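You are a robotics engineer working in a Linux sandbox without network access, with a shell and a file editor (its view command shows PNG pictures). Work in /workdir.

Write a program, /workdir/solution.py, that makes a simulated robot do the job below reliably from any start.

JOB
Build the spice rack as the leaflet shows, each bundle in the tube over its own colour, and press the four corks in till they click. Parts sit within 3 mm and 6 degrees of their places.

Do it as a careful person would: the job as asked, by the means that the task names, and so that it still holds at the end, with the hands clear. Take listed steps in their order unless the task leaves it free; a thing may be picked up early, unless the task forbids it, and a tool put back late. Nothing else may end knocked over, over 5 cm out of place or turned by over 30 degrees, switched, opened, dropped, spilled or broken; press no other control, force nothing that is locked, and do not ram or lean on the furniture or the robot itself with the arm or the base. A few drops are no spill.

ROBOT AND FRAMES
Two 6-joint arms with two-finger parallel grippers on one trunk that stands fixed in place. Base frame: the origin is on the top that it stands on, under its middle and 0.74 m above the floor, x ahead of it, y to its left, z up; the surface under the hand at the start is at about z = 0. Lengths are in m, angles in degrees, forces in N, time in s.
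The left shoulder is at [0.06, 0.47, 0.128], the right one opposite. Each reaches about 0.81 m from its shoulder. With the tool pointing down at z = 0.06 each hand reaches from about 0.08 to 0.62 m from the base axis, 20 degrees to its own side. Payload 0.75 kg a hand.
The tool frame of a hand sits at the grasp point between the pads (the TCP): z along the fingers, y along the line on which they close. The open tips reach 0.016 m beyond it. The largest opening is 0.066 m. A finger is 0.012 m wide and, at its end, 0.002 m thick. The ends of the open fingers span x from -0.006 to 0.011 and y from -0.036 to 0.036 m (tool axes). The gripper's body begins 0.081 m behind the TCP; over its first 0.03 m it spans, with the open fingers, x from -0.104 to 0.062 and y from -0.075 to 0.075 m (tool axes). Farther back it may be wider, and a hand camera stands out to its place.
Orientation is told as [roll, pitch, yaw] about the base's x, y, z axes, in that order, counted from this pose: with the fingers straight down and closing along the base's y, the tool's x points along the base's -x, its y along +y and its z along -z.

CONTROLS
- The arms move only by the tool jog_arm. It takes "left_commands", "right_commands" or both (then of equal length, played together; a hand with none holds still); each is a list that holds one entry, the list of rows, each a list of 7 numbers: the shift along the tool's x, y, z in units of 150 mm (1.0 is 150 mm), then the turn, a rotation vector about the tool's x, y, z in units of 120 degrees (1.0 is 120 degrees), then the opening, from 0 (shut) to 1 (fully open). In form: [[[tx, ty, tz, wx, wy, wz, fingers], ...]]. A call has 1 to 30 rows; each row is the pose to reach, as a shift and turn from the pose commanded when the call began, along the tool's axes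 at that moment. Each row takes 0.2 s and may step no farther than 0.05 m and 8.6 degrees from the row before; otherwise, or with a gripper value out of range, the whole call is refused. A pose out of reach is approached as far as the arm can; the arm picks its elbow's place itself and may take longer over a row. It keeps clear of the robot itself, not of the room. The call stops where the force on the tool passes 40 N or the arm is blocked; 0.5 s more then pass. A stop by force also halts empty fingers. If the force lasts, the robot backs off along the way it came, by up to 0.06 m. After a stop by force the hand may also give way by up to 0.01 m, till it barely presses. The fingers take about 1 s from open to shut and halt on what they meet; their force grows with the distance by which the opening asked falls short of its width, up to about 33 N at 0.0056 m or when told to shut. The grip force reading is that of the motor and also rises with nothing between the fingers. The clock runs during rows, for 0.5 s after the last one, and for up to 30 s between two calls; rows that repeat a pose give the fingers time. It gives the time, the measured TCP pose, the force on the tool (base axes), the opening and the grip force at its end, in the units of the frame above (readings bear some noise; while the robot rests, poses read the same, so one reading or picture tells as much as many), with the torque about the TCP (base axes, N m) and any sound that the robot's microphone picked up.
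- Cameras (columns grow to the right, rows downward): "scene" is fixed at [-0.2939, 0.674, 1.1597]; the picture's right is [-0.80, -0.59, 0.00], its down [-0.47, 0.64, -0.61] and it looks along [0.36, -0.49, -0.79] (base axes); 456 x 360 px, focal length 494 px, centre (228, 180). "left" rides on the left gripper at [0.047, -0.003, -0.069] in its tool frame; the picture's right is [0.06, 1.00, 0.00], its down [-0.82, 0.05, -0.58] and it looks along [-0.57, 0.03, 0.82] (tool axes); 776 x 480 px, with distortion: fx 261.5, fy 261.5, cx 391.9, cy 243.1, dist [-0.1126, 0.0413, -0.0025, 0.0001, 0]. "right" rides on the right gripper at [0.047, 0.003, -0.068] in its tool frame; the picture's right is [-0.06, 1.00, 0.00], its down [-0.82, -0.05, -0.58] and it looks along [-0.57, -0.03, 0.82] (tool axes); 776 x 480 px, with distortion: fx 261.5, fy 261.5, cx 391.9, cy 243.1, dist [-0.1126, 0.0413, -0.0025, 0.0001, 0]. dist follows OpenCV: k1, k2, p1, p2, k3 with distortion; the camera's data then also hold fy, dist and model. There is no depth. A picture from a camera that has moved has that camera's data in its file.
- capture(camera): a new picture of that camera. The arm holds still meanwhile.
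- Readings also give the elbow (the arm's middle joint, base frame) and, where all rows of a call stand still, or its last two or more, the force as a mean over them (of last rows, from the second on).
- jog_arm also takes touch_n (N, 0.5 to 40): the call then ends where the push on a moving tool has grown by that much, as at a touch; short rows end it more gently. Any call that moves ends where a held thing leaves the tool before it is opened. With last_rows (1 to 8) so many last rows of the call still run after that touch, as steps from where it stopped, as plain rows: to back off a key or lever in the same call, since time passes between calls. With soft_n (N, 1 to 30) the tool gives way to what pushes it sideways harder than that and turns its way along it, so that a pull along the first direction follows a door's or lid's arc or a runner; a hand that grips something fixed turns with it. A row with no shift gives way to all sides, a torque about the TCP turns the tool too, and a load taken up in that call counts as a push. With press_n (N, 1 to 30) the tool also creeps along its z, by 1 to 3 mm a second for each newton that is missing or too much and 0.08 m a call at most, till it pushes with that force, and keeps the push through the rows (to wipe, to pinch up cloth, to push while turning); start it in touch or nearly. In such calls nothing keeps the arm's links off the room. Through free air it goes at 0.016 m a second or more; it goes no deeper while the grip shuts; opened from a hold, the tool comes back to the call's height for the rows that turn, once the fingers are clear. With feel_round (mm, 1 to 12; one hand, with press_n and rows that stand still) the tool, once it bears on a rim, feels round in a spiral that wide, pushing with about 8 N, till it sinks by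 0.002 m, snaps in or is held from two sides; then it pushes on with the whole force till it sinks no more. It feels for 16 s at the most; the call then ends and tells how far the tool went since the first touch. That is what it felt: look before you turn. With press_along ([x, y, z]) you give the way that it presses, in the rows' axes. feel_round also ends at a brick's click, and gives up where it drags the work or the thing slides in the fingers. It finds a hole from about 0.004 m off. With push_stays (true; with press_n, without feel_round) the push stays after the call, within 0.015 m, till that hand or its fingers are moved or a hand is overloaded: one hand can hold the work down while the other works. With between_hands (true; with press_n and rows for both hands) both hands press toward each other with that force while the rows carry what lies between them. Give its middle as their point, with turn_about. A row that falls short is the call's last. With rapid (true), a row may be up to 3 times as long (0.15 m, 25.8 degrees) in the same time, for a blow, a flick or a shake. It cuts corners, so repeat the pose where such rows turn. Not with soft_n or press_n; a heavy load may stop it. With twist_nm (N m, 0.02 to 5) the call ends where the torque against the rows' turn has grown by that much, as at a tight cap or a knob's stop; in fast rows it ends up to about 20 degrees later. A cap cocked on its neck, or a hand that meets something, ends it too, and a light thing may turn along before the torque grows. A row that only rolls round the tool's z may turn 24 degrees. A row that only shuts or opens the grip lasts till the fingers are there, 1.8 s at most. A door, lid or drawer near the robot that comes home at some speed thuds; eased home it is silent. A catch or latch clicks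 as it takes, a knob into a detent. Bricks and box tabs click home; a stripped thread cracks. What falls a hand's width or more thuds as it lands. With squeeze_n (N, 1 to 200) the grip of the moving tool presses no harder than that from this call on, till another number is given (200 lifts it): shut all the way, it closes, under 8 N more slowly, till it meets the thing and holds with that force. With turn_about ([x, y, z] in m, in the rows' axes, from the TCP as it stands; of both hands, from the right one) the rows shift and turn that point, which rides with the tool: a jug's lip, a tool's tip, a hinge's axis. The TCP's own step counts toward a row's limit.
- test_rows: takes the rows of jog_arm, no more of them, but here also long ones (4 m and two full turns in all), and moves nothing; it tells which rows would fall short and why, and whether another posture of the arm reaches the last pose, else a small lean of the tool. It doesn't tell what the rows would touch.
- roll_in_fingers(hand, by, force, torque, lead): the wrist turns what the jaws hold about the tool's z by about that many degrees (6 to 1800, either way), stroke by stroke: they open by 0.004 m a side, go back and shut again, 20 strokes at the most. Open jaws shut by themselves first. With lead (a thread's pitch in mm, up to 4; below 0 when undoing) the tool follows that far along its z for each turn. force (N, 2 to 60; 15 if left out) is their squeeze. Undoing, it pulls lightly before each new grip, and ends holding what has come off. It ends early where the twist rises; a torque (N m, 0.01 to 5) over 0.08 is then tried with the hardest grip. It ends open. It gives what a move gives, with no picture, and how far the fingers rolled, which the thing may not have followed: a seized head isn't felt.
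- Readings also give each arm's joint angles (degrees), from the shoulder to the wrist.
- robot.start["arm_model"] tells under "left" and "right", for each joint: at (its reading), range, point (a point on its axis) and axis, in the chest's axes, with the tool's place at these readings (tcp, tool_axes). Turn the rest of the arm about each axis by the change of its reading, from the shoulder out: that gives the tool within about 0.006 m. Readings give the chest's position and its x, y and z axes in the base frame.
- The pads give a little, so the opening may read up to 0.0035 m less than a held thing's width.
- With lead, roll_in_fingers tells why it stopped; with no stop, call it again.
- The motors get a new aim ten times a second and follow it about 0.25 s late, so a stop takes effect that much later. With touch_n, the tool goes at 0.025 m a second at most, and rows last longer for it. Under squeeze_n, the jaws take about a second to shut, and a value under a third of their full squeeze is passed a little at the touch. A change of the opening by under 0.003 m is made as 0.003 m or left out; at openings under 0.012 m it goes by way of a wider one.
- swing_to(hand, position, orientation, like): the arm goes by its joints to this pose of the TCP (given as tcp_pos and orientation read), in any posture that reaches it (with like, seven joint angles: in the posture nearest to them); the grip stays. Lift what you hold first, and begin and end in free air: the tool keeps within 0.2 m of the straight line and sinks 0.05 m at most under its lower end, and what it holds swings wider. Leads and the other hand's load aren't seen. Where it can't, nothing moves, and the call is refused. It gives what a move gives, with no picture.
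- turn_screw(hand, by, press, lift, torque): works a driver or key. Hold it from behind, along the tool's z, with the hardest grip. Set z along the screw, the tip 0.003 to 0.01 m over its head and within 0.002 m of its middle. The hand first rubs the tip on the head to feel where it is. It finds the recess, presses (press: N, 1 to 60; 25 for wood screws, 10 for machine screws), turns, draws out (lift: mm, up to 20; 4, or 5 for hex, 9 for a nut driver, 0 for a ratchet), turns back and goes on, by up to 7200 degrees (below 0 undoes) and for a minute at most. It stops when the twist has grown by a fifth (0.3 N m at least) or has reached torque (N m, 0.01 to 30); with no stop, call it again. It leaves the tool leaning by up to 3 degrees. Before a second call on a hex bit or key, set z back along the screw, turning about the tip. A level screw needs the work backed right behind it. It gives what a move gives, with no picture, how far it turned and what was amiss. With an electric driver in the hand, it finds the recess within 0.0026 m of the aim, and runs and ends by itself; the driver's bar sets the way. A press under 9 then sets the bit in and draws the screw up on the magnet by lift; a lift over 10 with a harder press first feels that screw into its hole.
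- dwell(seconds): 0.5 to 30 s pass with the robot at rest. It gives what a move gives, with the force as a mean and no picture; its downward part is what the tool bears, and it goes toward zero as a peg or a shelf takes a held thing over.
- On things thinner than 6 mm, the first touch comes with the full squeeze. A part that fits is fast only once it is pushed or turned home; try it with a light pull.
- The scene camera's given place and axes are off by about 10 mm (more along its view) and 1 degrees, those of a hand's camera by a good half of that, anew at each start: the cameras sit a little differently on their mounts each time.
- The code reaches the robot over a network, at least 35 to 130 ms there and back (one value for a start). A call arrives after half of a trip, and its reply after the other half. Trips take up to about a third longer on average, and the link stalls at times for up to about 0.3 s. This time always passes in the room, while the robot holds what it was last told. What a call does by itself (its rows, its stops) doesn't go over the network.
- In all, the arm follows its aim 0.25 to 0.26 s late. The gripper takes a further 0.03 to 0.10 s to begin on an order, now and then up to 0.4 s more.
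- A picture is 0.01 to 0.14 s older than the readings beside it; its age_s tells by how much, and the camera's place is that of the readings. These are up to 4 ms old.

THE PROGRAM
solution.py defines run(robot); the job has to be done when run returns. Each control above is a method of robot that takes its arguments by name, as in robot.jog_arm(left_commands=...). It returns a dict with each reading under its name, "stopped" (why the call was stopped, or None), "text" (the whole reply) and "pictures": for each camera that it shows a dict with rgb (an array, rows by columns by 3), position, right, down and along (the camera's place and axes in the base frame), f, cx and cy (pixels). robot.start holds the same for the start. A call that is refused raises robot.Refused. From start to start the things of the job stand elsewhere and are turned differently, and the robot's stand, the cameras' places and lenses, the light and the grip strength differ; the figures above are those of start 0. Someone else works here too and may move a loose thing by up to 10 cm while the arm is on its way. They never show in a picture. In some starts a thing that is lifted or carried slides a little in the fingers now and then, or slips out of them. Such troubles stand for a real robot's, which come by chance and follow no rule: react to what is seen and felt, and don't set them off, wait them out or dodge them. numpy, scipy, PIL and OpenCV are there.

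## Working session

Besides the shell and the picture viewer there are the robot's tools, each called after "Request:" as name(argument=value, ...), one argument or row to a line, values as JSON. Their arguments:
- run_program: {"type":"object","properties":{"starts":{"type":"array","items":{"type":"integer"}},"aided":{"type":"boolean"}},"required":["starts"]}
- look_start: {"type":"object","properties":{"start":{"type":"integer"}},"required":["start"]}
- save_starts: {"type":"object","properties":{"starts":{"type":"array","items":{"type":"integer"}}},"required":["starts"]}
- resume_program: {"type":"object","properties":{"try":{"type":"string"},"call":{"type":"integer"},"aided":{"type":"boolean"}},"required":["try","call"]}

Start 0 reads:
time_s: 0.0
left_tcp_pos: [0.3427, 0.0903, 0.2232]
left_orientation: [0.7, 0.5, 0.0]
left_force: [1.0, -0.2, 0.6]
left_wrist_torque: [-0.02, -0.02, -0.01]
left_width: 0.0659
left_grasp_force: 0.0
left_joint angles: [53.3, 24.9, 0.0, 55.9, 0.0, 100.1, 53.3]
left_elbow: [0.1679, 0.3249, 0.3749]
right_tcp_pos: [0.3216, -0.1487, 0.2238]
right_orientation: [-0.6, 0.5, 0.1]
right_force: [0.0, -0.5, 1.1]
right_wrist_torque: [0.04, -0.03, 0.01]
right_width: 0.0659
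right_grasp_force: 0.1
right_joint angles: [50.9, 11.3, 0.0, 76.2, 0.0, 93.3, 50.7]
right_elbow: [0.1339, -0.379, 0.4109]
chest position: [0.0001, 0.0, 0.1282]
chest axes: [[1.0, 0.0004, 0.0], [-0.0004, 1.0, 0.0], [0.0, 0.0, 1.0]]
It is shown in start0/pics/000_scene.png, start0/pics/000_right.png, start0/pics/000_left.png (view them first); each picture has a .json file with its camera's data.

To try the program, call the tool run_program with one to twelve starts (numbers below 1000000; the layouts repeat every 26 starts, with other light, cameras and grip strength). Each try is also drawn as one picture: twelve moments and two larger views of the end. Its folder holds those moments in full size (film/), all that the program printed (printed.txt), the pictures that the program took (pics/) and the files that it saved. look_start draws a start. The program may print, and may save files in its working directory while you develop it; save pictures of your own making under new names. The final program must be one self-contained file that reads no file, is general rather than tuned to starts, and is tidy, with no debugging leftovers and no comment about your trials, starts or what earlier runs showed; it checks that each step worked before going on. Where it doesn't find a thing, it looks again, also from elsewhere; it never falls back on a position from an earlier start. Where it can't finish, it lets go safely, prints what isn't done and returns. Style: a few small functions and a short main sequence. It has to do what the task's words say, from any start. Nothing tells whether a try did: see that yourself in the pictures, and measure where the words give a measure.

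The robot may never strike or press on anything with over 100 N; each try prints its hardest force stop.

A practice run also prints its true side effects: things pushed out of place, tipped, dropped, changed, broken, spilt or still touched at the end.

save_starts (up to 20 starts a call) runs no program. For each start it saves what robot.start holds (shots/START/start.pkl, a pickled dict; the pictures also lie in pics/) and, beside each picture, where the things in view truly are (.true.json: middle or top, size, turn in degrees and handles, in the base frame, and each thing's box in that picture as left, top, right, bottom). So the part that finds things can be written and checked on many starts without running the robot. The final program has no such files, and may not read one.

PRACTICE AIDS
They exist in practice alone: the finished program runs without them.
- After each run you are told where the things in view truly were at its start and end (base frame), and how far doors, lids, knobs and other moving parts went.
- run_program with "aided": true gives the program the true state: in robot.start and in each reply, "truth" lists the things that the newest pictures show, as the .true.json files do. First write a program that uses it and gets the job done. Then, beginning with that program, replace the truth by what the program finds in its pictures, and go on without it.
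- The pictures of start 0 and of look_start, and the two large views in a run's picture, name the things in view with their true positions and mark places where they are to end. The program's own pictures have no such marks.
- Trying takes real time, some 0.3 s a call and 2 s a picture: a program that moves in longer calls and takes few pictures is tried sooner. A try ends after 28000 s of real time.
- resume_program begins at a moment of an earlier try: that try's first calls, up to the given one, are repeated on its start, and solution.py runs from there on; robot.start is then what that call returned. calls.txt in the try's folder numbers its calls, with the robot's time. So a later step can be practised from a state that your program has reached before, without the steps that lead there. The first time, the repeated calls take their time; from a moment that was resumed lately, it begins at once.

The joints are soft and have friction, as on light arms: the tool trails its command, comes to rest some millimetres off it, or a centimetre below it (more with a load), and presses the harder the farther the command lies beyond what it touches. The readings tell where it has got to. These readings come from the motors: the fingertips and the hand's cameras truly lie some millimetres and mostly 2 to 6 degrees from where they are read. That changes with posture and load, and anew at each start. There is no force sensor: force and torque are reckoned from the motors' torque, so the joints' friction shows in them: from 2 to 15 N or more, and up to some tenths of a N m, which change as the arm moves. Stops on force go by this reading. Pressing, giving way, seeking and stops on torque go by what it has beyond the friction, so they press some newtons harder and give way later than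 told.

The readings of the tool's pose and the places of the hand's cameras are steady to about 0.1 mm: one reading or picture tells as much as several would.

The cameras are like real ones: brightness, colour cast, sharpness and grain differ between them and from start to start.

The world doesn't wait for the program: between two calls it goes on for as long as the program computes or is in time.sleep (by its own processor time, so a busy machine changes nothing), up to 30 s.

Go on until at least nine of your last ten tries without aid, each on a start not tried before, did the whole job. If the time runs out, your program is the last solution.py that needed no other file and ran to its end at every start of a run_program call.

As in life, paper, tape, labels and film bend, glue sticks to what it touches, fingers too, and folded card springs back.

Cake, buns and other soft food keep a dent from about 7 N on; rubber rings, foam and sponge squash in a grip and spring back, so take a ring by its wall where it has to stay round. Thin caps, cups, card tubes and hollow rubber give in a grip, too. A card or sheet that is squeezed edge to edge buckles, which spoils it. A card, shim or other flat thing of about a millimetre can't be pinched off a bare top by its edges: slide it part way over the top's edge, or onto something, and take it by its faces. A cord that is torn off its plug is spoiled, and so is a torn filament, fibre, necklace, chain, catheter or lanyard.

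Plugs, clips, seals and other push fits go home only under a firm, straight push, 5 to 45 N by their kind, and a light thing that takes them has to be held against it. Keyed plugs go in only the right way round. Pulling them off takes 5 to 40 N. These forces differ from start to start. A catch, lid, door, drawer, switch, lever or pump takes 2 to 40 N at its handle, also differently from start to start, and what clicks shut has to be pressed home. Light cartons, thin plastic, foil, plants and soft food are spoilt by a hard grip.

```bash
cd /workdir; ls -laR . | head -50; cat start0/pics/*.json; nproc; free -g; python3 -c "import numpy, scipy, cv2, PIL; print(numpy.__version__, scipy.__version__, cv2.__version__, PIL.__version__)"; python3 --version
```

```text
.:
total 16
drwxr-xr-x  4 agent agent 4096 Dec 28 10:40 .
drwxr-xr-x 22 root  root  4096 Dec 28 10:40 ..
drwxr-xr-x  2 agent agent 4096 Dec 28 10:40 pics
drwxr-xr-x  3 agent agent 4096 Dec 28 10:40 start0

./pics:
total 8
drwxr-xr-x 2 agent agent 4096 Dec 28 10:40 .
drwxr-xr-x 4 agent agent 4096 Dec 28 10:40 ..

./start0:
total 12
drwxr-xr-x 3 agent agent 4096 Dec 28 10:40 .
drwxr-xr-x 4 agent agent 4096 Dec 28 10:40 ..
drwxr-xr-x 2 agent agent 4096 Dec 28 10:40 pics

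./start0/pics:
total 1172
drwxr-xr-x 2 agent agent   4096 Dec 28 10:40 .
drwxr-xr-x 3 agent agent   4096 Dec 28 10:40 ..
-rw-r--r-- 1 agent agent    276 Jan  1  1970 000_left.json
-rw-r--r-- 1 agent agent 503594 Jan  1  1970 000_left.png
-rw-r--r-- 1 agent agent    279 Jan  1  1970 000_right.json
-rw-r--r-- 1 agent agent 433815 Jan  1  1970 000_right.png
-rw-r--r-- 1 agent agent    196 Jan  1  1970 000_scene.json
-rw-r--r-- 1 agent agent 241283 Jan  1  1970 000_scene.png
{"position": [0.2958, 0.0869, 0.2909], "right": [-0.0589, 0.9982, 0.0125], "down": [0.8213, 0.0413, 0.569], "along": [0.5674, 0.0439, -0.8223], "f": 261.5, "cx": 391.9, "cy": 243.1, "fy": 261.5, "dist": [-0.1126, 0.0413, -0.0025, 0.0001, 0], "model": "radial", "age_s": 0.021}{"position": [0.2755, -0.1456, 0.2924], "right": [0.0582, 0.9983, -0.0116], "down": [0.8211, -0.0412, 0.5692], "along": [0.5678, -0.0426, -0.8221], "f": 261.5, "cx": 391.9, "cy": 243.1, "fy": 261.5, "dist": [-0.1126, 0.0413, -0.0025, 0.0001, 0], "model": "radial", "age_s": 0.04}{"position": [-0.2939, 0.674, 1.1597], "right": [-0.8043, -0.5942, 0.0], "down": [-0.4717, 0.6386, -0.608], "along": [0.3612, -0.489, -0.794], "f": 494.5, "cx": 228.0, "cy": 180.0, "age_s": 0.037}2
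               total        used        free      shared  buff/cache   available
Mem:               3           0           3           0           0           3
Swap:              0           0           0
2.3.5 1.16.1 4.12.0 12.3.0
Python 3.13.15
```

View /workdir/start0/pics/000_scene.png

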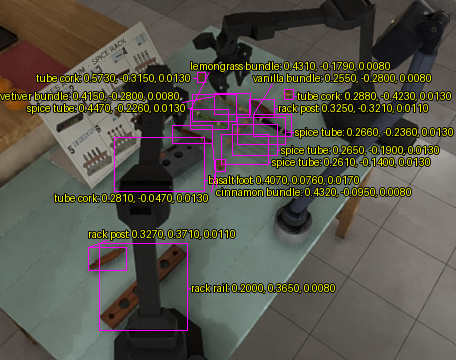

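View /workdir/start0/pics/000_right.png

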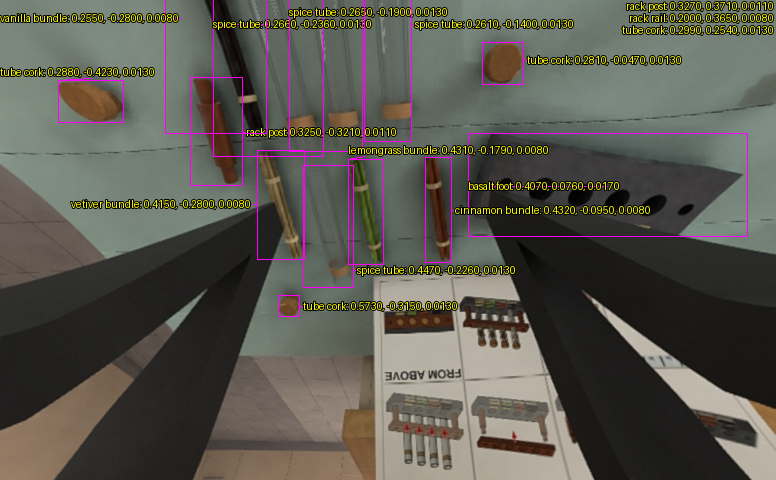

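View /workdir/start0/pics/000_left.png

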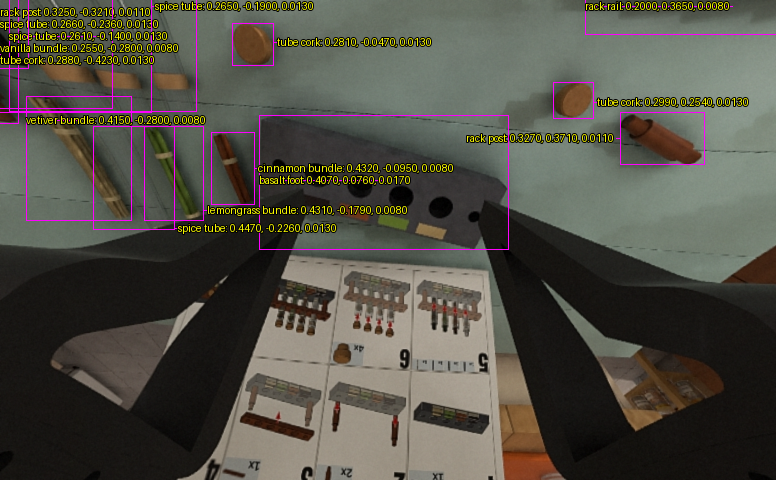

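Request:
save_starts(
  starts=[0,1,2,3,4,5,6,7,8,9,10,11,12],
)

```text
shots/0: start.pkl, pics/000_scene.true.json, pics/000_right.true.json, pics/000_left.true.json
shots/1: start.pkl, pics/000_scene.true.json, pics/000_right.true.json, pics/000_left.true.json
shots/2: start.pkl, pics/000_scene.true.json, pics/000_right.true.json, pics/000_left.true.json
shots/3: start.pkl, pics/000_scene.true.json, pics/000_right.true.json, pics/000_left.true.json
shots/4: start.pkl, pics/000_scene.true.json, pics/000_right.true.json, pics/000_left.true.json
shots/5: start.pkl, pics/000_scene.true.json, pics/000_right.true.json, pics/000_left.true.json
shots/6: start.pkl, pics/000_scene.true.json, pics/000_right.true.json, pics/000_left.true.json
shots/7: start.pkl, pics/000_scene.true.json, pics/000_right.true.json, pics/000_left.true.json
shots/8: start.pkl, pics/000_scene.true.json, pics/000_right.true.json, pics/000_left.true.json
shots/9: start.pkl, pics/000_scene.true.json, pics/000_right.true.json, pics/000_left.true.json
shots/10: start.pkl, pics/000_scene.true.json, pics/000_right.true.json, pics/000_left.true.json
shots/11: start.pkl, pics/000_scene.true.json, pics/000_right.true.json, pics/000_left.true.json
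shots/12: start.pkl, pics/000_scene.true.json, pics/000_right.true.json, pics/000_left.true.json
```

Request:
look_start(
  start=1,
)

```text
time_s: 0.0
left_tcp_pos: [0.3445, 0.0839, 0.2235]
left_orientation: [0.6, 0.4, 0.0]
left_force: [0.3, 0.0, -0.2]
left_wrist_torque: [0.03, 0.01, 0.0]
left_width: 0.066
left_grasp_force: 0.0
left_joint angles: [53.6, 26.5, 0.0, 53.3, 0.0, 101.0, 53.6]
left_elbow: [0.1709, 0.3189, 0.3698]
right_tcp_pos: [0.3507, -0.2283, 0.2254]
right_orientation: [-0.4, 0.4, 0.0]
right_force: [-0.5, 0.6, -0.2]
right_wrist_torque: [0.0, 0.03, 0.0]
right_width: 0.066
right_grasp_force: 0.0
right_joint angles: [39.7, 4.0, 0.0, 85.7, 0.0, 91.0, 39.6]
right_elbow: [0.1222, -0.419, 0.4231]
chest position: [-0.0, -0.0001, 0.1281]
chest axes: [[1.0, 0.0, 0.0], [0.0, 1.0, 0.0], [0.0, 0.0, 1.0]]
pictures: runs/002_start1/pics/000_scene.png, runs/002_start1/pics/000_right.png, runs/002_start1/pics/000_left.png
```

Request:
save_starts(
  starts=[13,14,15,16,17,18,19,20,21,22,23,24,25],
)

```text
shots/13: start.pkl, pics/000_scene.true.json, pics/000_right.true.json, pics/000_left.true.json
shots/14: start.pkl, pics/000_scene.true.json, pics/000_right.true.json, pics/000_left.true.json
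shots/15: start.pkl, pics/000_scene.true.json, pics/000_right.true.json, pics/000_left.true.json
shots/16: start.pkl, pics/000_scene.true.json, pics/000_right.true.json, pics/000_left.true.json
shots/17: start.pkl, pics/000_scene.true.json, pics/000_right.true.json, pics/000_left.true.json
shots/18: start.pkl, pics/000_scene.true.json, pics/000_right.true.json, pics/000_left.true.json
shots/19: start.pkl, pics/000_scene.true.json, pics/000_right.true.json, pics/000_left.true.json
shots/20: start.pkl, pics/000_scene.true.json, pics/000_right.true.json, pics/000_left.true.json
shots/21: start.pkl, pics/000_scene.true.json, pics/000_right.true.json, pics/000_left.true.json
shots/22: start.pkl, pics/000_scene.true.json, pics/000_right.true.json, pics/000_left.true.json
shots/23: start.pkl, pics/000_scene.true.json, pics/000_right.true.json, pics/000_left.true.json
shots/24: start.pkl, pics/000_scene.true.json, pics/000_right.true.json, pics/000_left.true.json
shots/25: start.pkl, pics/000_scene.true.json, pics/000_right.true.json, pics/000_left.true.json
```

```bash
cd /workdir; ls -R shots/0; cat shots/0/pics/000_scene.true.json; echo; python3 -c "
import pickle
s=pickle.load(open('shots/0/start.pkl','rb'))
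for k,v in s.items():
    if k=='pictures':
        for c,p in v.items(): print(c,{a:(b if a!='rgb' else b.shape) for a,b in p.items()})
    else: print(k,repr(v))
"
```

```text
shots/0:
pics
start.pkl

shots/0/pics:
000_left.json
000_left.png
000_left.true.json
000_right.json
000_right.png
000_right.true.json
000_scene.json
000_scene.png
000_scene.true.json
{"time_s": 0.0, "things": [{"name": "basalt foot", "centre": [0.407, 0.076, 0.017], "size": [0.26, 0.084, 0.033], "yaw": 79.0, "tilt": 0, "foot_top_z": [0.0, 0.033], "box": [114, 137, 204, 191]}, {"name": "rack post", "centre": [0.327, 0.371, 0.011], "size": [0.021, 0.021, 0.1], "yaw": -18.0, "tilt": 90, "foot_top_z": [0.0, 0.021], "box": [88, 247, 126, 270]}, {"name": "rack post", "centre": [0.325, -0.321, 0.011], "size": [0.021, 0.021, 0.1], "yaw": -96.0, "tilt": 90, "foot_top_z": [0.0, 0.021], "box": [249, 99, 274, 117]}, {"name": "rack rail", "centre": [0.2, 0.365, 0.008], "size": [0.26, 0.046, 0.015], "yaw": -92.0, "tilt": 0, "foot_top_z": [0.0, 0.015], "box": [99, 243, 187, 330]}, {"name": "spice tube", "centre": [0.266, -0.236, 0.013], "size": [0.026, 0.026, 0.16], "yaw": 94.0, "tilt": 90, "foot_top_z": [0.0, 0.026], "box": [237, 117, 285, 144]}, {"name": "spice tube", "centre": [0.265, -0.19, 0.013], "size": [0.026, 0.026, 0.16], "yaw": 90.0, "tilt": 90, "foot_top_z": [0.0, 0.026], "box": [232, 124, 277, 155]}, {"name": "spice tube", "centre": [0.261, -0.14, 0.013], "size": [0.026, 0.026, 0.16], "yaw": 91.0, "tilt": 90, "foot_top_z": [0.0, 0.026], "box": [221, 134, 268, 164]}, {"name": "spice tube", "centre": [0.447, -0.226, 0.013], "size": [0.026, 0.026, 0.16], "yaw": 91.0, "tilt": 90, "foot_top_z": [0.0, 0.026], "box": [192, 94, 236, 121]}, {"name": "vanilla bundle", "centre": [0.255, -0.28, 0.008], "size":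 [0.016, 0.016, 0.136], "yaw": 90.0, "tilt": 90, "foot_top_z": [0.0, 0.016], "box": [253, 114, 291, 136]}, {"name": "cinnamon bundle", "centre": [0.432, -0.095, 0.008], "size": [0.016, 0.016, 0.136], "yaw": 100.0, "tilt": 90, "foot_top_z": [0.0, 0.016], "box": [172, 125, 212, 143]}, {"name": "lemongrass bundle", "centre": [0.431, -0.179, 0.008], "size": [0.016, 0.016, 0.136], "yaw": 95.0, "tilt": 90, "foot_top_z": [0.0, 0.016], "box": [190, 109, 228, 129]}, {"name": "vetiver bundle", "centre": [0.415, -0.28, 0.008], "size": [0.016, 0.016, 0.136], "yaw": 90.0, "tilt": 90, "foot_top_z": [0.0, 0.016], "box": [214, 93, 250, 114]}, {"name": "tube cork", "centre": [0.288, -0.423, 0.013], "size": [0.029, 0.029, 0.026], "yaw": 30.0, "tilt": 0, "foot_top_z": [0.0, 0.026], "box": [284, 89, 293, 99]}, {"name": "tube cork", "centre": [0.573, -0.315, 0.013], "size": [0.029, 0.029, 0.026], "yaw": 51.0, "tilt": 0, "foot_top_z": [0.0, 0.026], "box": [197, 72, 205, 82]}, {"name": "tube cork", "centre": [0.299, 0.254, 0.013], "size": [0.029, 0.029, 0.026], "yaw": -159.0, "tilt": 0, "foot_top_z": [0.0, 0.026]}, {"name": "tube cork", "centre": [0.281, -0.047, 0.013], "size": [0.029, 0.029, 0.026], "yaw": -81.0, "tilt": 0, "foot_top_z": [0.0, 0.026], "box": [215, 159, 225, 171]}]}
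stopped None
text 'time_s: 0.0\nleft_tcp_pos: [0.3427, 0.0903, 0.2232]\nleft_orientation: [0.7, 0.5, 0.0]\nleft_force: [1.0, -0.2, 0.6]\nleft_wrist_torque: [-0.02, -0.02, -0.01]\nleft_width: 0.0659\nleft_grasp_force: 0.0\nleft_joint angles: [53.3, 24.9, 0.0, 55.9, 0.0, 100.1, 53.3]\nleft_elbow: [0.1679, 0.3249, 0.3749]\nright_tcp_pos: [0.3216, -0.1487, 0.2238]\nright_orientation: [-0.6, 0.5, 0.1]\nright_force: [0.0, -0.5, 1.1]\nright_wrist_torque: [0.04, -0.03, 0.01]\nright_width: 0.0659\nright_grasp_force: 0.1\nright_joint angles: [50.9, 11.3, 0.0, 76.2, 0.0, 93.3, 50.7]\nright_elbow: [0.1339, -0.379, 0.4109]\nchest position: [0.0001, 0.0, 0.1282]\nchest axes: [[1.0, 0.0004, 0.0], [-0.0004, 1.0, 0.0], [0.0, 0.0, 1.0]]'
time_s 0.0
left_tcp_pos [0.3427, 0.0903, 0.2232]
left_orientation [0.7, 0.5, 0.0]
left_force [1.0, -0.2, 0.6]
left_wrist_torque [-0.02, -0.02, -0.01]
left_width 0.0659
left_grasp_force 0.0
left_joint angles [53.3, 24.9, 0.0, 55.9, 0.0, 100.1, 53.3]
left_elbow [0.1679, 0.3249, 0.3749]
right_tcp_pos [0.3216, -0.1487, 0.2238]
right_orientation [-0.6, 0.5, 0.1]
right_force [0.0, -0.5, 1.1]
right_wrist_torque [0.04, -0.03, 0.01]
right_width 0.0659
right_grasp_force 0.1
right_joint angles [50.9, 11.3, 0.0, 76.2, 0.0, 93.3, 50.7]
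right_elbow [0.1339, -0.379, 0.4109]
chest position [0.0001, 0.0, 0.1282]
chest axes [[1.0, 0.0004, 0.0], [-0.0004, 1.0, 0.0], [0.0, 0.0, 1.0]]
scene {'position': array([-0.2939,  0.674 ,  1.1597]), 'right': array([-0.8043, -0.5942,  0.    ]), 'down': array([-0.4717,  0.6386, -0.608 ]), 'along': array([ 0.3612, -0.489 , -0.794 ]), 'f': 494.5, 'cx': 228.0, 'cy': 180.0, 'age_s': 0.037, 'rgb': (360, 456, 3)}
right {'position': array([ 0.2755, -0.1456,  0.2924]), 'right': array([ 0.0582,  0.9983, -0.0116]), 'down': array([ 0.8211, -0.0412,  0.5692]), 'along': array([ 0.5678, -0.0426, -0.8221]), 'f': 261.5, 'cx': 391.9, 'cy': 243.1, 'fy': 261.5, 'dist': array([-1.126e-01,  4.130e-02, -2.500e-03,  1.000e-04,  0.000e+00]), 'model': 'radial', 'age_s': 0.04, 'rgb': (480, 776, 3)}
left {'position': array([0.2958, 0.0869, 0.2909]), 'right': array([-0.0589,  0.9982,  0.0125]), 'down': array([0.8213, 0.0413, 0.569 ]), 'along': array([ 0.5674,  0.0439, -0.8223]), 'f': 261.5, 'cx': 391.9, 'cy': 243.1, 'fy': 261.5, 'dist': array([-1.126e-01,  4.130e-02, -2.500e-03,  1.000e-04,  0.000e+00]), 'model': 'radial', 'age_s': 0.021, 'rgb': (480, 776, 3)}
arm_model {'left': {'at': [53.33, 24.91, 0.01, 55.89, 0.0, 100.09, 53.27], 'range': [[-175.0, 175.0], [-104.0, 70.0], [0.0, 0.0], [2.0, 178.0], [-175.0, 175.0], [-105.0, 126.0], [-175.0, 175.0]], 'point': [[0.06, 0.47, -0.048], [0.06, 0.47, 0.0], [0.06, 0.47, 0.0], [0.1677, 0.3253, 0.247], [0.2856, 0.167, 0.279], [0.3446, 0.0878, 0.2949], [0.3436, 0.0891, 0.1902]], 'axis': [[0.0, 0.0, -1.0], [0.8021, 0.5972, 0.0], [0.0, 0.0, 0.0], [0.8021, 0.5972, 0.0], [-0.5895, 0.7918, -0.1597], [0.8021, 0.5972, 0.0], [0.0094, -0.0125, 0.9999]], 'slides': [False, False, False, False, False, False, False], 'tcp': [0.3428, 0.0903, 0.0952], 'tool_axes': [[-1.0,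 0.0002, 0.0086], [0.0003, 0.9999, 0.0125], [-0.0086, 0.0125, -0.9999]]}, 'right': {'at': [50.86, 11.29, 0.0, 76.21, 0.01, 93.31, 50.7], 'range': [[-175.0, 175.0], [-104.0, 70.0], [0.0, 0.0], [2.0, 178.0], [-175.0, 175.0], [-105.0, 126.0], [-175.0, 175.0]], 'point': [[0.06, -0.47, -0.048], [0.06, -0.47, 0.0], [0.06, -0.47, 0.0], [0.1339, -0.3791, 0.2826], [0.2601, -0.2242, 0.2913], [0.3231, -0.1467, 0.2956], [0.3222, -0.1478, 0.1909]], 'axis': [[0.0, 0.0, 1.0], [-0.7756, 0.6312, 0.0], [0.0, 0.0, 0.0], [-0.7756, 0.6312, 0.0], [0.6306, 0.7749, 0.0435], [-0.7756, 0.6312, 0.0001], [-0.0091, -0.011, -0.9999]], 'slides': [False, False, False, False, False, False, False], 'tcp': [0.3214, -0.1489, 0.0959], 'tool_axes': [[-1.0, -0.0019, 0.0083], [-0.002, 0.9999, -0.0109], [-0.0083, -0.011, -0.9999]]}}
```

View /workdir/runs/002_start1/pics/000_scene.png

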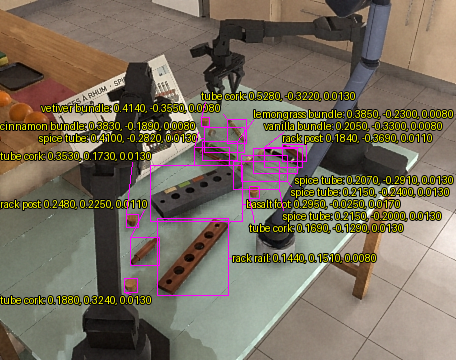

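```bash
cd /workdir; mkdir -p tmp; cat > tmp/lay.py <<'E'
import json,glob,pickle
for s in range(26):
    th={}
    for c in ['scene','left','right']:
        for t in json.load(open(f'shots/{s}/pics/000_{c}.true.json'))['things']:
            th[(t['name'],tuple(t['centre']))]=t
    st=pickle.load(open(f'shots/{s}/start.pkl','rb'))
    print('---',s,len(th),st['left_tcp_pos'],st['right_tcp_pos'],st['pictures']['scene']['position'], st['arm_model']['left']['point'][1],st['arm_model']['right']['point'][1],st['chest position'])
    print('; '.join(f"{k[0].replace(' bundle','').replace('spice ','').replace('rack ','').replace('tube cork','cork').replace('basalt ','')} {t['centre'][0]:.2f},{t['centre'][1]:.2f},{t['yaw']:.0f}" +('' if t['tilt'] in(0,90) else f" tilt{t['tilt']}") for k,t in sorted(th.items())))
E
python3 tmp/lay.py
python3 -c "
from PIL import Image
for s in [0,1]:
    Image.open(f'shots/{s}/pics/000_scene.png').resize((1368,1080),Image.LANCZOS).save(f'tmp/s{s}.png')
    for c in ['left','right']:
        Image.open(f'shots/{s}/pics/000_{c}.png').rotate(180).resize((1552,960),Image.LANCZOS).save(f'tmp/{c}{s}.png')
"
```

```text
--- 0 16 [0.3427, 0.0903, 0.2232] [0.3216, -0.1487, 0.2238] [-0.2939  0.674   1.1597] [0.06, 0.47, 0.0] [0.06, -0.47, 0.0] [0.0001, 0.0, 0.1282]
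foot 0.41,0.08,79; cinnamon 0.43,-0.10,100; lemongrass 0.43,-0.18,95; post 0.33,-0.32,-96; post 0.33,0.37,-18; rail 0.20,0.36,-92; tube 0.26,-0.14,91; tube 0.27,-0.19,90; tube 0.27,-0.24,94; tube 0.45,-0.23,91; cork 0.28,-0.05,-81; cork 0.29,-0.42,30; cork 0.30,0.25,-159; cork 0.57,-0.32,51; vanilla 0.26,-0.28,90; vetiver 0.41,-0.28,90
--- 1 16 [0.3445, 0.0839, 0.2235] [0.3507, -0.2283, 0.2254] [-0.4515  0.7449  0.9402] [0.06, 0.47, 0.0] [0.06, -0.47, 0.0] [-0.0, -0.0001, 0.1281]
foot 0.29,-0.03,73; cinnamon 0.38,-0.19,90; lemongrass 0.39,-0.23,90; post 0.18,-0.37,-99; post 0.25,0.23,6; rail 0.14,0.15,-81; tube 0.21,-0.29,88; tube 0.21,-0.24,90; tube 0.21,-0.20,90; tube 0.41,-0.28,87; cork 0.17,-0.13,134; cork 0.19,0.32,-144; cork 0.35,0.17,1; cork 0.53,-0.32,121; vanilla 0.20,-0.33,90; vetiver 0.41,-0.35,61
--- 2 16 [0.3218, 0.1485, 0.2244] [0.3383, -0.1045, 0.2237] [-0.4971  0.8152  1.5155] [0.06, 0.47, 0.0] [0.06, -0.47, 0.0] [0.0, 0.0, 0.1281]
foot 0.35,0.01,-171; cinnamon 0.43,-0.09,89; lemongrass 0.43,-0.13,90; post 0.22,-0.28,88; post 0.29,0.36,-1; rail 0.20,0.40,-89; tube 0.24,-0.19,93; tube 0.25,-0.09,89; tube 0.27,-0.14,90; tube 0.44,-0.17,89; cork 0.21,0.18,-19; cork 0.30,-0.43,-52; cork 0.40,0.42,101; cork 0.56,-0.21,-65; vanilla 0.26,-0.23,88; vetiver 0.42,-0.22,89
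--- 3 16 [0.3507, 0.0508, 0.223] [0.359, -0.2145, 0.2244] [-0.744   1.0219  1.0945] [0.06, 0.47, 0.0] [0.06, -0.47, 0.0] [-0.0001, 0.0, 0.128]
foot 0.31,0.02,-108; cinnamon 0.42,-0.17,102; lemongrass 0.43,-0.23,90; post 0.28,-0.36,-91; post 0.30,0.30,0; rail 0.21,0.33,-93; tube 0.20,-0.17,83; tube 0.27,-0.28,90; tube 0.27,-0.24,90; tube 0.47,-0.28,98; cork 0.38,0.21,44; cork 0.40,-0.43,91; cork 0.45,-0.08,174; cork 0.54,-0.35,114; vanilla 0.25,-0.33,88; vetiver 0.42,-0.34,84
--- 4 16 [0.3457, 0.0794, 0.2234] [0.3562, -0.2184, 0.2246] [-0.3042  0.8139  1.4635] [0.06, 0.47, 0.0] [0.06, -0.47, 0.0] [-0.0001, -0.0001, 0.128]
foot 0.35,-0.03,-159; cinnamon 0.43,-0.24,90; lemongrass 0.43,-0.28,90; post 0.23,-0.43,86; post 0.27,0.25,-29; rail 0.32,0.12,-176; tube 0.26,-0.34,88; tube 0.27,-0.29,90; tube 0.35,-0.19,91; tube 0.45,-0.33,90; cork 0.22,-0.22,75; cork 0.30,0.37,149; cork 0.38,-0.51,-136; cork 0.59,-0.42,157; vanilla 0.22,-0.38,89; vetiver 0.45,-0.39,101
--- 5 16 [0.2899, 0.0168, 0.2219] [0.2946, -0.1966, 0.2793] [-0.4126  0.8633  1.4209] [0.06, 0.47, 0.0] [0.06, -0.47, 0.0] [0.0001, -0.0001, 0.128]
foot 0.30,-0.02,-90; cinnamon 0.38,-0.20,91; lemongrass 0.39,-0.24,88; post 0.22,0.26,19; post 0.23,-0.41,-127; rail 0.33,0.30,78; tube 0.20,-0.19,92; tube 0.21,-0.28,90; tube 0.21,-0.24,90; tube 0.40,-0.28,90; cork 0.21,0.01,-54; cork 0.32,-0.43,164; cork 0.40,0.05,105; cork 0.49,-0.34,28; vanilla 0.19,-0.33,82; vetiver 0.38,-0.33,85
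--- 6 16 [0.3531, 0.0355, 0.2259] [0.3433, -0.2823, 0.2826] [-0.5572 -1.0054  1.3432] [0.06, 0.47, 0.0] [0.06, -0.47, 0.0] [0.0, 0.0, 0.1282]
foot 0.33,-0.04,-176; cinnamon 0.43,-0.25,92; lemongrass 0.43,-0.28,89; post 0.21,-0.44,-98; post 0.38,0.28,0; rail 0.20,0.22,-83; tube 0.22,-0.28,91; tube 0.27,-0.33,90; tube 0.30,-0.17,108; tube 0.46,-0.32,92; cork 0.28,0.27,101; cork 0.34,0.09,12; cork 0.39,-0.45,175; cork 0.56,-0.42,76; vanilla 0.26,-0.37,89; vetiver 0.45,-0.38,88
--- 7 16 [0.3381, 0.1061, 0.2244] [0.3322, -0.1218, 0.2245] [-0.5244 -0.7978  0.8874] [0.06, 0.47, 0.0] [0.06, -0.47, 0.0] [-0.0002, 0.0001, 0.1281]
foot 0.30,0.04,23; cinnamon 0.43,-0.12,85; lemongrass 0.43,-0.18,90; post 0.32,-0.34,105; post 0.34,0.34,2; rail 0.20,0.38,-90; tube 0.24,-0.12,91; tube 0.26,-0.24,90; tube 0.27,-0.19,90; tube 0.44,-0.24,95; cork 0.25,0.25,154; cork 0.32,-0.48,144; cork 0.41,0.22,-114; cork 0.58,-0.28,110; vanilla 0.26,-0.28,90; vetiver 0.47,-0.30,98
--- 8 16 [0.351, 0.0512, 0.2219] [0.3747, -0.2733, 0.224] [-0.3796 -0.6686  1.0701] [0.06, 0.47, 0.0] [0.06, -0.47, 0.0] [-0.0, 0.0, 0.128]
foot 0.38,-0.02,-75; cinnamon 0.43,-0.19,90; lemongrass 0.44,-0.23,94; post 0.28,-0.42,120; post 0.36,0.30,-20; rail 0.22,0.07,-106; tube 0.22,-0.28,91; tube 0.24,-0.19,89; tube 0.27,-0.24,90; tube 0.44,-0.29,91; cork 0.34,0.18,24; cork 0.39,0.17,-143; cork 0.51,-0.39,63; cork 0.55,-0.29,-90; vanilla 0.20,-0.34,105; vetiver 0.41,-0.33,90
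--- 9 16 [0.2912, 0.2025, 0.3018] [0.2811, -0.0696, 0.2758] [-0.3369 -0.9938  1.3141] [0.06, 0.47, 0.0] [0.06, -0.47, 0.0] [-0.0, 0.0002, 0.1279]
foot 0.29,0.07,85; cinnamon 0.43,-0.07,87; lemongrass 0.44,-0.13,90; post 0.23,-0.30,-119; post 0.37,0.42,-17; rail 0.21,0.45,-90; tube 0.27,-0.18,90; tube 0.27,-0.14,90; tube 0.27,-0.10,90; tube 0.44,-0.19,88; cork 0.33,0.24,-87; cork 0.36,-0.34,-166; cork 0.40,0.01,-142; cork 0.57,-0.24,-3; vanilla 0.26,-0.22,93; vetiver 0.43,-0.23,89
--- 10 16 [0.3341, 0.1176, 0.2244] [0.3587, -0.2152, 0.2251] [-0.5995 -0.8642  1.41  ] [0.06, 0.47, 0.0] [0.06, -0.47, 0.0] [-0.0, 0.0002, 0.128]
foot 0.39,-0.06,-117; cinnamon 0.42,-0.23,79; lemongrass 0.43,-0.28,90; post 0.27,-0.45,122; post 0.30,0.19,2; rail 0.20,0.26,-93; tube 0.20,-0.19,100; tube 0.26,-0.34,87; tube 0.27,-0.29,90; tube 0.45,-0.33,92; cork 0.25,-0.12,-8; cork 0.37,0.36,-158; cork 0.41,0.13,160; cork 0.54,-0.41,-20; vanilla 0.24,-0.39,93; vetiver 0.41,-0.43,112
--- 11 16 [0.3407, 0.0989, 0.223] [0.3042, -0.182, 0.2784] [-0.411  -0.8633  1.3884] [0.06, 0.47, 0.0] [0.06, -0.47, 0.0] [0.0001, 0.0001, 0.1282]
foot 0.33,0.02,-88; cinnamon 0.43,-0.14,90; lemongrass 0.45,-0.18,97; post 0.21,0.34,30; post 0.26,-0.36,-121; rail 0.41,0.32,120; tube 0.21,-0.24,87; tube 0.27,-0.19,90; tube 0.27,-0.15,90; tube 0.46,-0.24,93; cork 0.26,0.20,51; cork 0.37,-0.41,-102; cork 0.48,0.02,120; cork 0.59,-0.27,136; vanilla 0.24,-0.29,93; vetiver 0.45,-0.31,100
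--- 12 16 [0.33, 0.1291, 0.2234] [0.3076, -0.177, 0.2767] [-0.7187  1.1312  1.0587] [0.06, 0.47, 0.0] [0.06, -0.47, 0.0] [-0.0001, -0.0001, 0.128]
foot 0.36,0.03,-93; cinnamon 0.43,-0.14,90; lemongrass 0.43,-0.18,96; post 0.25,-0.34,-177; post 0.27,0.24,5; rail 0.19,0.39,-87; tube 0.20,-0.10,81; tube 0.26,-0.17,91; tube 0.27,-0.23,90; tube 0.46,-0.23,91; cork 0.27,0.10,180; cork 0.33,-0.40,84; cork 0.35,0.29,-136; cork 0.54,-0.28,70; vanilla 0.22,-0.27,88; vetiver 0.42,-0.28,99
--- 13 16 [0.3305, 0.1282, 0.224] [0.3211, -0.1494, 0.2237] [-0.1809 -0.6426  1.2237] [0.06, 0.47, 0.0] [0.06, -0.47, 0.0] [-0.0001, 0.0001, 0.128]
foot 0.33,0.03,84; cinnamon 0.44,-0.14,92; lemongrass 0.43,-0.18,90; post 0.28,0.23,28; post 0.28,-0.33,-103; rail 0.20,0.29,-90; tube 0.27,-0.23,90; tube 0.27,-0.19,90; tube 0.27,-0.14,87; tube 0.46,-0.23,86; cork 0.23,-0.43,-61; cork 0.31,0.31,-178; cork 0.45,0.11,-22; cork 0.53,-0.28,-75; vanilla 0.26,-0.28,90; vetiver 0.42,-0.31,103
--- 14 16 [0.3454, 0.2358, 0.2248] [0.3472, -0.0701, 0.2227] [-0.2072  0.8494  1.1504] [0.06, 0.47, 0.0] [0.06, -0.47, 0.0] [-0.0001, 0.0, 0.1279]
foot 0.36,0.10,-141; cinnamon 0.42,-0.06,99; lemongrass 0.43,-0.13,90; post 0.28,-0.27,-97; post 0.28,0.32,-7; rail 0.20,0.41,-98; tube 0.24,-0.08,103; tube 0.27,-0.18,90; tube 0.27,-0.14,90; tube 0.46,-0.18,88; cork 0.24,-0.38,-180; cork 0.34,0.38,177; cork 0.35,0.30,-63; cork 0.59,-0.23,-155; vanilla 0.26,-0.23,90; vetiver 0.41,-0.25,114
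--- 15 16 [0.3397, 0.1005, 0.223] [0.3146, -0.1625, 0.2247] [-0.167   0.8112  1.0586] [0.06, 0.47, 0.0] [0.06, -0.47, 0.0] [-0.0001, -0.0, 0.128]
foot 0.35,-0.03,-166; cinnamon 0.43,-0.20,106; lemongrass 0.43,-0.28,90; post 0.27,0.15,-2; post 0.32,-0.45,121; rail 0.19,0.23,-98; tube 0.26,-0.23,92; tube 0.27,-0.33,90; tube 0.27,-0.29,90; tube 0.45,-0.33,86; cork 0.32,-0.15,101; cork 0.38,0.35,-20; cork 0.41,0.28,-176; cork 0.53,-0.42,-1; vanilla 0.24,-0.38,86; vetiver 0.42,-0.39,91
--- 16 16 [0.3366, 0.1106, 0.2226] [0.3157, -0.161, 0.2241] [-0.7964  1.0984  1.0662] [0.06, 0.47, 0.0] [0.06, -0.47, 0.0] [-0.0001, -0.0002, 0.1281]
foot 0.32,0.05,-122; cinnamon 0.43,-0.13,89; lemongrass 0.43,-0.18,90; post 0.19,-0.32,80; post 0.26,0.33,3; rail 0.19,0.38,-94; tube 0.23,-0.15,90; tube 0.27,-0.23,90; tube 0.27,-0.19,90; tube 0.47,-0.22,91; cork 0.29,-0.35,40; cork 0.36,0.29,-114; cork 0.47,-0.04,-119; cork 0.58,-0.30,169; vanilla 0.26,-0.28,90; vetiver 0.44,-0.32,68
--- 17 16 [0.3678, 0.2001, 0.2242] [0.2664, -0.1139, 0.2803] [ 0.0861 -0.7184  0.7479] [0.06, 0.47, 0.0] [0.06, -0.47, 0.0] [-0.0001, -0.0003, 0.1279]
foot 0.34,0.05,27; cinnamon 0.42,-0.11,69; lemongrass 0.43,-0.18,90; post 0.29,0.38,7; post 0.34,-0.34,102; rail 0.21,0.31,-87; tube 0.20,-0.14,91; tube 0.27,-0.23,90; tube 0.27,-0.19,90; tube 0.46,-0.23,93; cork 0.20,-0.37,168; cork 0.29,0.23,36; cork 0.39,0.23,-10; cork 0.59,-0.27,98; vanilla 0.22,-0.28,90; vetiver 0.45,-0.28,84
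--- 18 16 [0.3266, 0.1385, 0.2243] [0.33, -0.1294, 0.248] [-0.0063  0.5503  0.9253] [0.06, 0.47, 0.0] [0.06, -0.47, 0.0] [0.0, 0.0, 0.128]
foot 0.29,0.01,-17; cinnamon 0.42,-0.12,101; lemongrass 0.43,-0.19,86; post 0.28,-0.33,104; post 0.29,0.38,30; rail 0.21,0.32,-88; tube 0.22,-0.12,87; tube 0.22,-0.23,87; tube 0.27,-0.19,90; tube 0.43,-0.24,88; cork 0.23,-0.39,-92; cork 0.26,0.13,-112; cork 0.40,0.18,35; cork 0.58,-0.26,131; vanilla 0.25,-0.28,90; vetiver 0.43,-0.28,92
--- 19 16 [0.3293, 0.1301, 0.2236] [0.3306, -0.1265, 0.2234] [-0.3478 -1.07    1.2966] [0.06, 0.47, 0.0] [0.06, -0.47, 0.0] [-0.0001, -0.0001, 0.1281]
foot 0.32,0.05,-82; cinnamon 0.44,-0.14,93; lemongrass 0.43,-0.18,90; post 0.28,-0.37,88; post 0.36,0.38,-18; rail 0.19,0.34,-90; tube 0.26,-0.24,88; tube 0.27,-0.19,90; tube 0.27,-0.14,87; tube 0.44,-0.22,93; cork 0.37,-0.40,114; cork 0.41,0.24,-68; cork 0.42,0.13,101; cork 0.59,-0.29,-10; vanilla 0.24,-0.32,88; vetiver 0.46,-0.32,95
--- 20 16 [0.324, 0.1433, 0.224] [0.3254, -0.1397, 0.2243] [-0.1558 -0.8246  1.0535] [0.06, 0.47, 0.0] [0.06, -0.47, 0.0] [-0.0001, 0.0001, 0.128]
foot 0.40,0.04,89; cinnamon 0.41,-0.13,96; lemongrass 0.43,-0.19,92; post 0.25,-0.35,120; post 0.29,0.23,11; rail 0.20,0.40,-89; tube 0.24,-0.14,90; tube 0.27,-0.19,90; tube 0.27,-0.23,88; tube 0.45,-0.23,90; cork 0.26,-0.05,108; cork 0.27,0.06,86; cork 0.40,-0.38,25; cork 0.55,-0.31,-169; vanilla 0.22,-0.28,94; vetiver 0.42,-0.30,86
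--- 21 16 [0.3156, 0.1617, 0.2251] [0.2867, -0.0443, 0.2541] [-0.2221 -0.7594  0.9913] [0.06, 0.47, 0.0] [0.06, -0.47, 0.0] [-0.0001, -0.0001, 0.1282]
foot 0.29,0.11,175; cinnamon 0.44,-0.06,98; lemongrass 0.43,-0.13,90; post 0.21,-0.30,95; post 0.23,0.39,18; rail 0.31,0.46,-90; tube 0.25,0.03,89; tube 0.26,-0.19,94; tube 0.27,-0.14,90; tube 0.45,-0.18,90; cork 0.32,-0.34,72; cork 0.45,0.23,153; cork 0.46,0.04,11; cork 0.57,-0.19,-114; vanilla 0.36,-0.27,91; vetiver 0.41,-0.23,90
--- 22 16 [0.2802, 0.0764, 0.2806] [0.3905, -0.2802, 0.2247] [-0.0431  0.963   1.0002] [0.06, 0.47, 0.0] [0.06, -0.47, 0.0] [-0.0, -0.0, 0.1281]
foot 0.31,-0.04,-41; cinnamon 0.42,-0.19,86; lemongrass 0.43,-0.23,90; post 0.23,-0.40,86; post 0.26,0.30,0; rail 0.20,0.32,-93; tube 0.25,-0.19,91; tube 0.27,-0.28,90; tube 0.27,-0.24,90; tube 0.45,-0.28,88; cork 0.26,-0.46,12; cork 0.31,0.17,164; cork 0.33,0.29,-31; cork 0.59,-0.30,-161; vanilla 0.24,-0.35,80; vetiver 0.41,-0.37,102
--- 23 16 [0.3581, 0.2167, 0.2248] [0.3527, -0.037, 0.2225] [-0.597  -0.8739  1.2694] [0.06, 0.47, 0.0] [0.06, -0.47, 0.0] [0.0002, -0.0, 0.1279]
foot 0.25,0.11,7; cinnamon 0.38,-0.05,105; lemongrass 0.39,-0.13,90; post 0.18,0.36,6; post 0.25,-0.28,71; rail 0.19,0.24,2; tube 0.18,-0.05,95; tube 0.21,-0.14,90; tube 0.22,-0.18,89; tube 0.41,-0.18,92; cork 0.23,0.00,9; cork 0.26,0.38,-169; cork 0.37,-0.35,-29; cork 0.53,-0.21,64; vanilla 0.20,-0.23,90; vetiver 0.39,-0.25,95
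--- 24 16 [0.3187, 0.1557, 0.2234] [0.2749, -0.0929, 0.2664] [-0.2274 -0.7622  1.0562] [0.06, 0.47, 0.0] [0.06, -0.47, 0.0] [-0.0, 0.0001, 0.1278]
foot 0.36,0.05,-95; cinnamon 0.42,-0.13,81; lemongrass 0.43,-0.18,88; post 0.21,0.25,-11; post 0.30,-0.33,-92; rail 0.35,0.34,-90; tube 0.20,-0.06,86; tube 0.27,-0.23,90; tube 0.27,-0.19,90; tube 0.45,-0.23,94; cork 0.27,0.18,-171; cork 0.30,-0.40,88; cork 0.43,0.23,-163; cork 0.56,-0.30,13; vanilla 0.24,-0.27,90; vetiver 0.42,-0.28,83
--- 25 16 [0.3268, 0.137, 0.2237] [0.3316, -0.1251, 0.2226] [-0.1463  0.7721  1.2036] [0.06, 0.47, 0.0] [0.06, -0.47, 0.0] [-0.0001, 0.0001, 0.128]
foot 0.35,0.04,-102; cinnamon 0.43,-0.13,85; lemongrass 0.43,-0.17,88; post 0.25,-0.35,-109; post 0.40,0.25,11; rail 0.20,0.40,-92; tube 0.27,-0.19,90; tube 0.27,-0.15,90; tube 0.27,-0.24,91; tube 0.47,-0.23,87; cork 0.29,0.32,148; cork 0.35,-0.41,55; cork 0.47,0.09,152; cork 0.57,-0.31,136; vanilla 0.23,-0.30,89; vetiver 0.44,-0.31,108
```

View /workdir/tmp/s1.png

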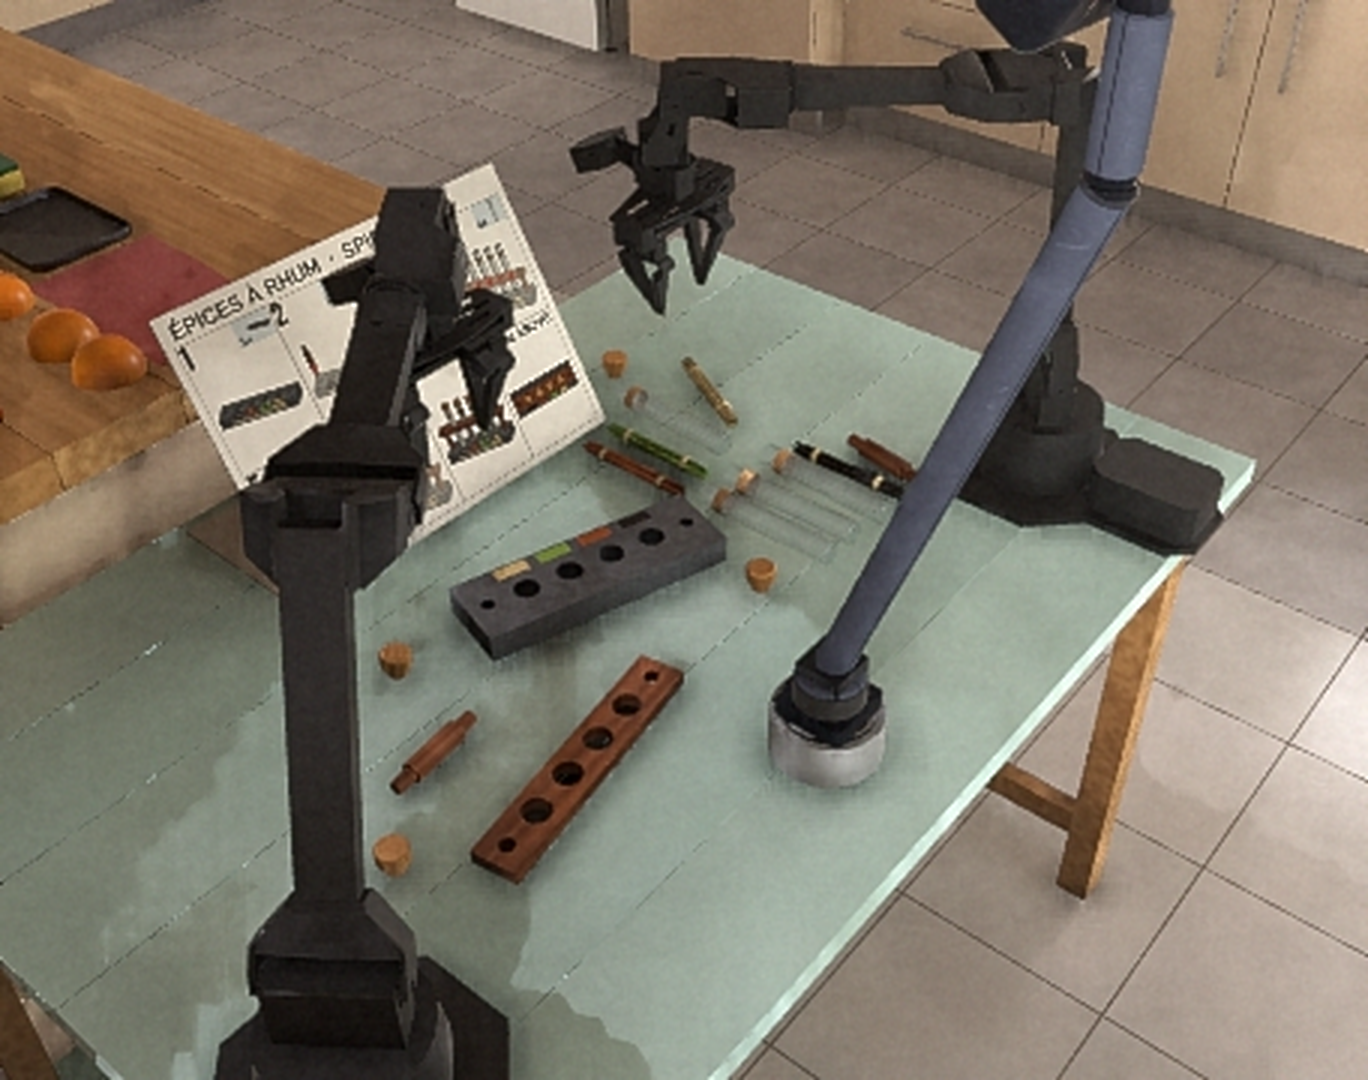

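View /workdir/tmp/left1.png

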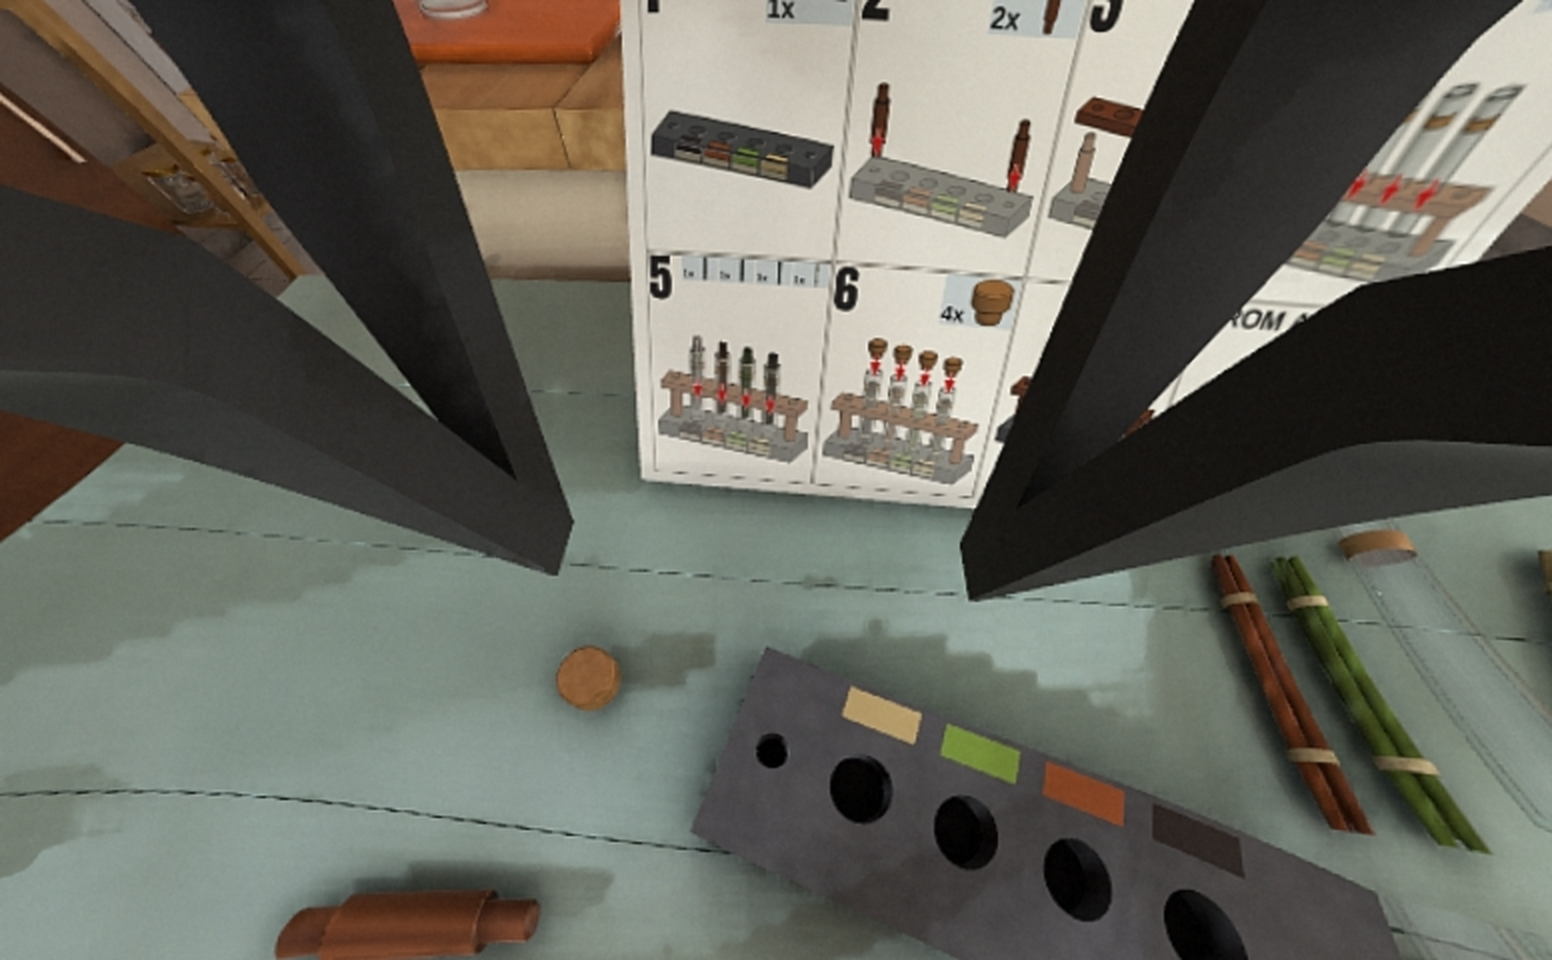

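```bash
cd /workdir; python3 -c "
from PIL import Image
W=Image.new('RGB',(456*4,360*3))
for i,s in enumerate([0,2,3,5,6,7,9,14,17,18,21,23]):
    W.paste(Image.open(f'shots/{s}/pics/000_scene.png'),(456*(i%4),360*(i//4)))
W.save('tmp/m.png')
W=Image.new('RGB',(582*3,360*3))
for i,s in enumerate([2,3,5,6,7,9,17,21,23]):
    W.paste(Image.open(f'shots/{s}/pics/000_right.png').rotate(180).resize((582,360),Image.LANCZOS),(582*(i%3),360*(i//3)))
W.save('tmp/m2.png')
"
```

```text
(no output)
```

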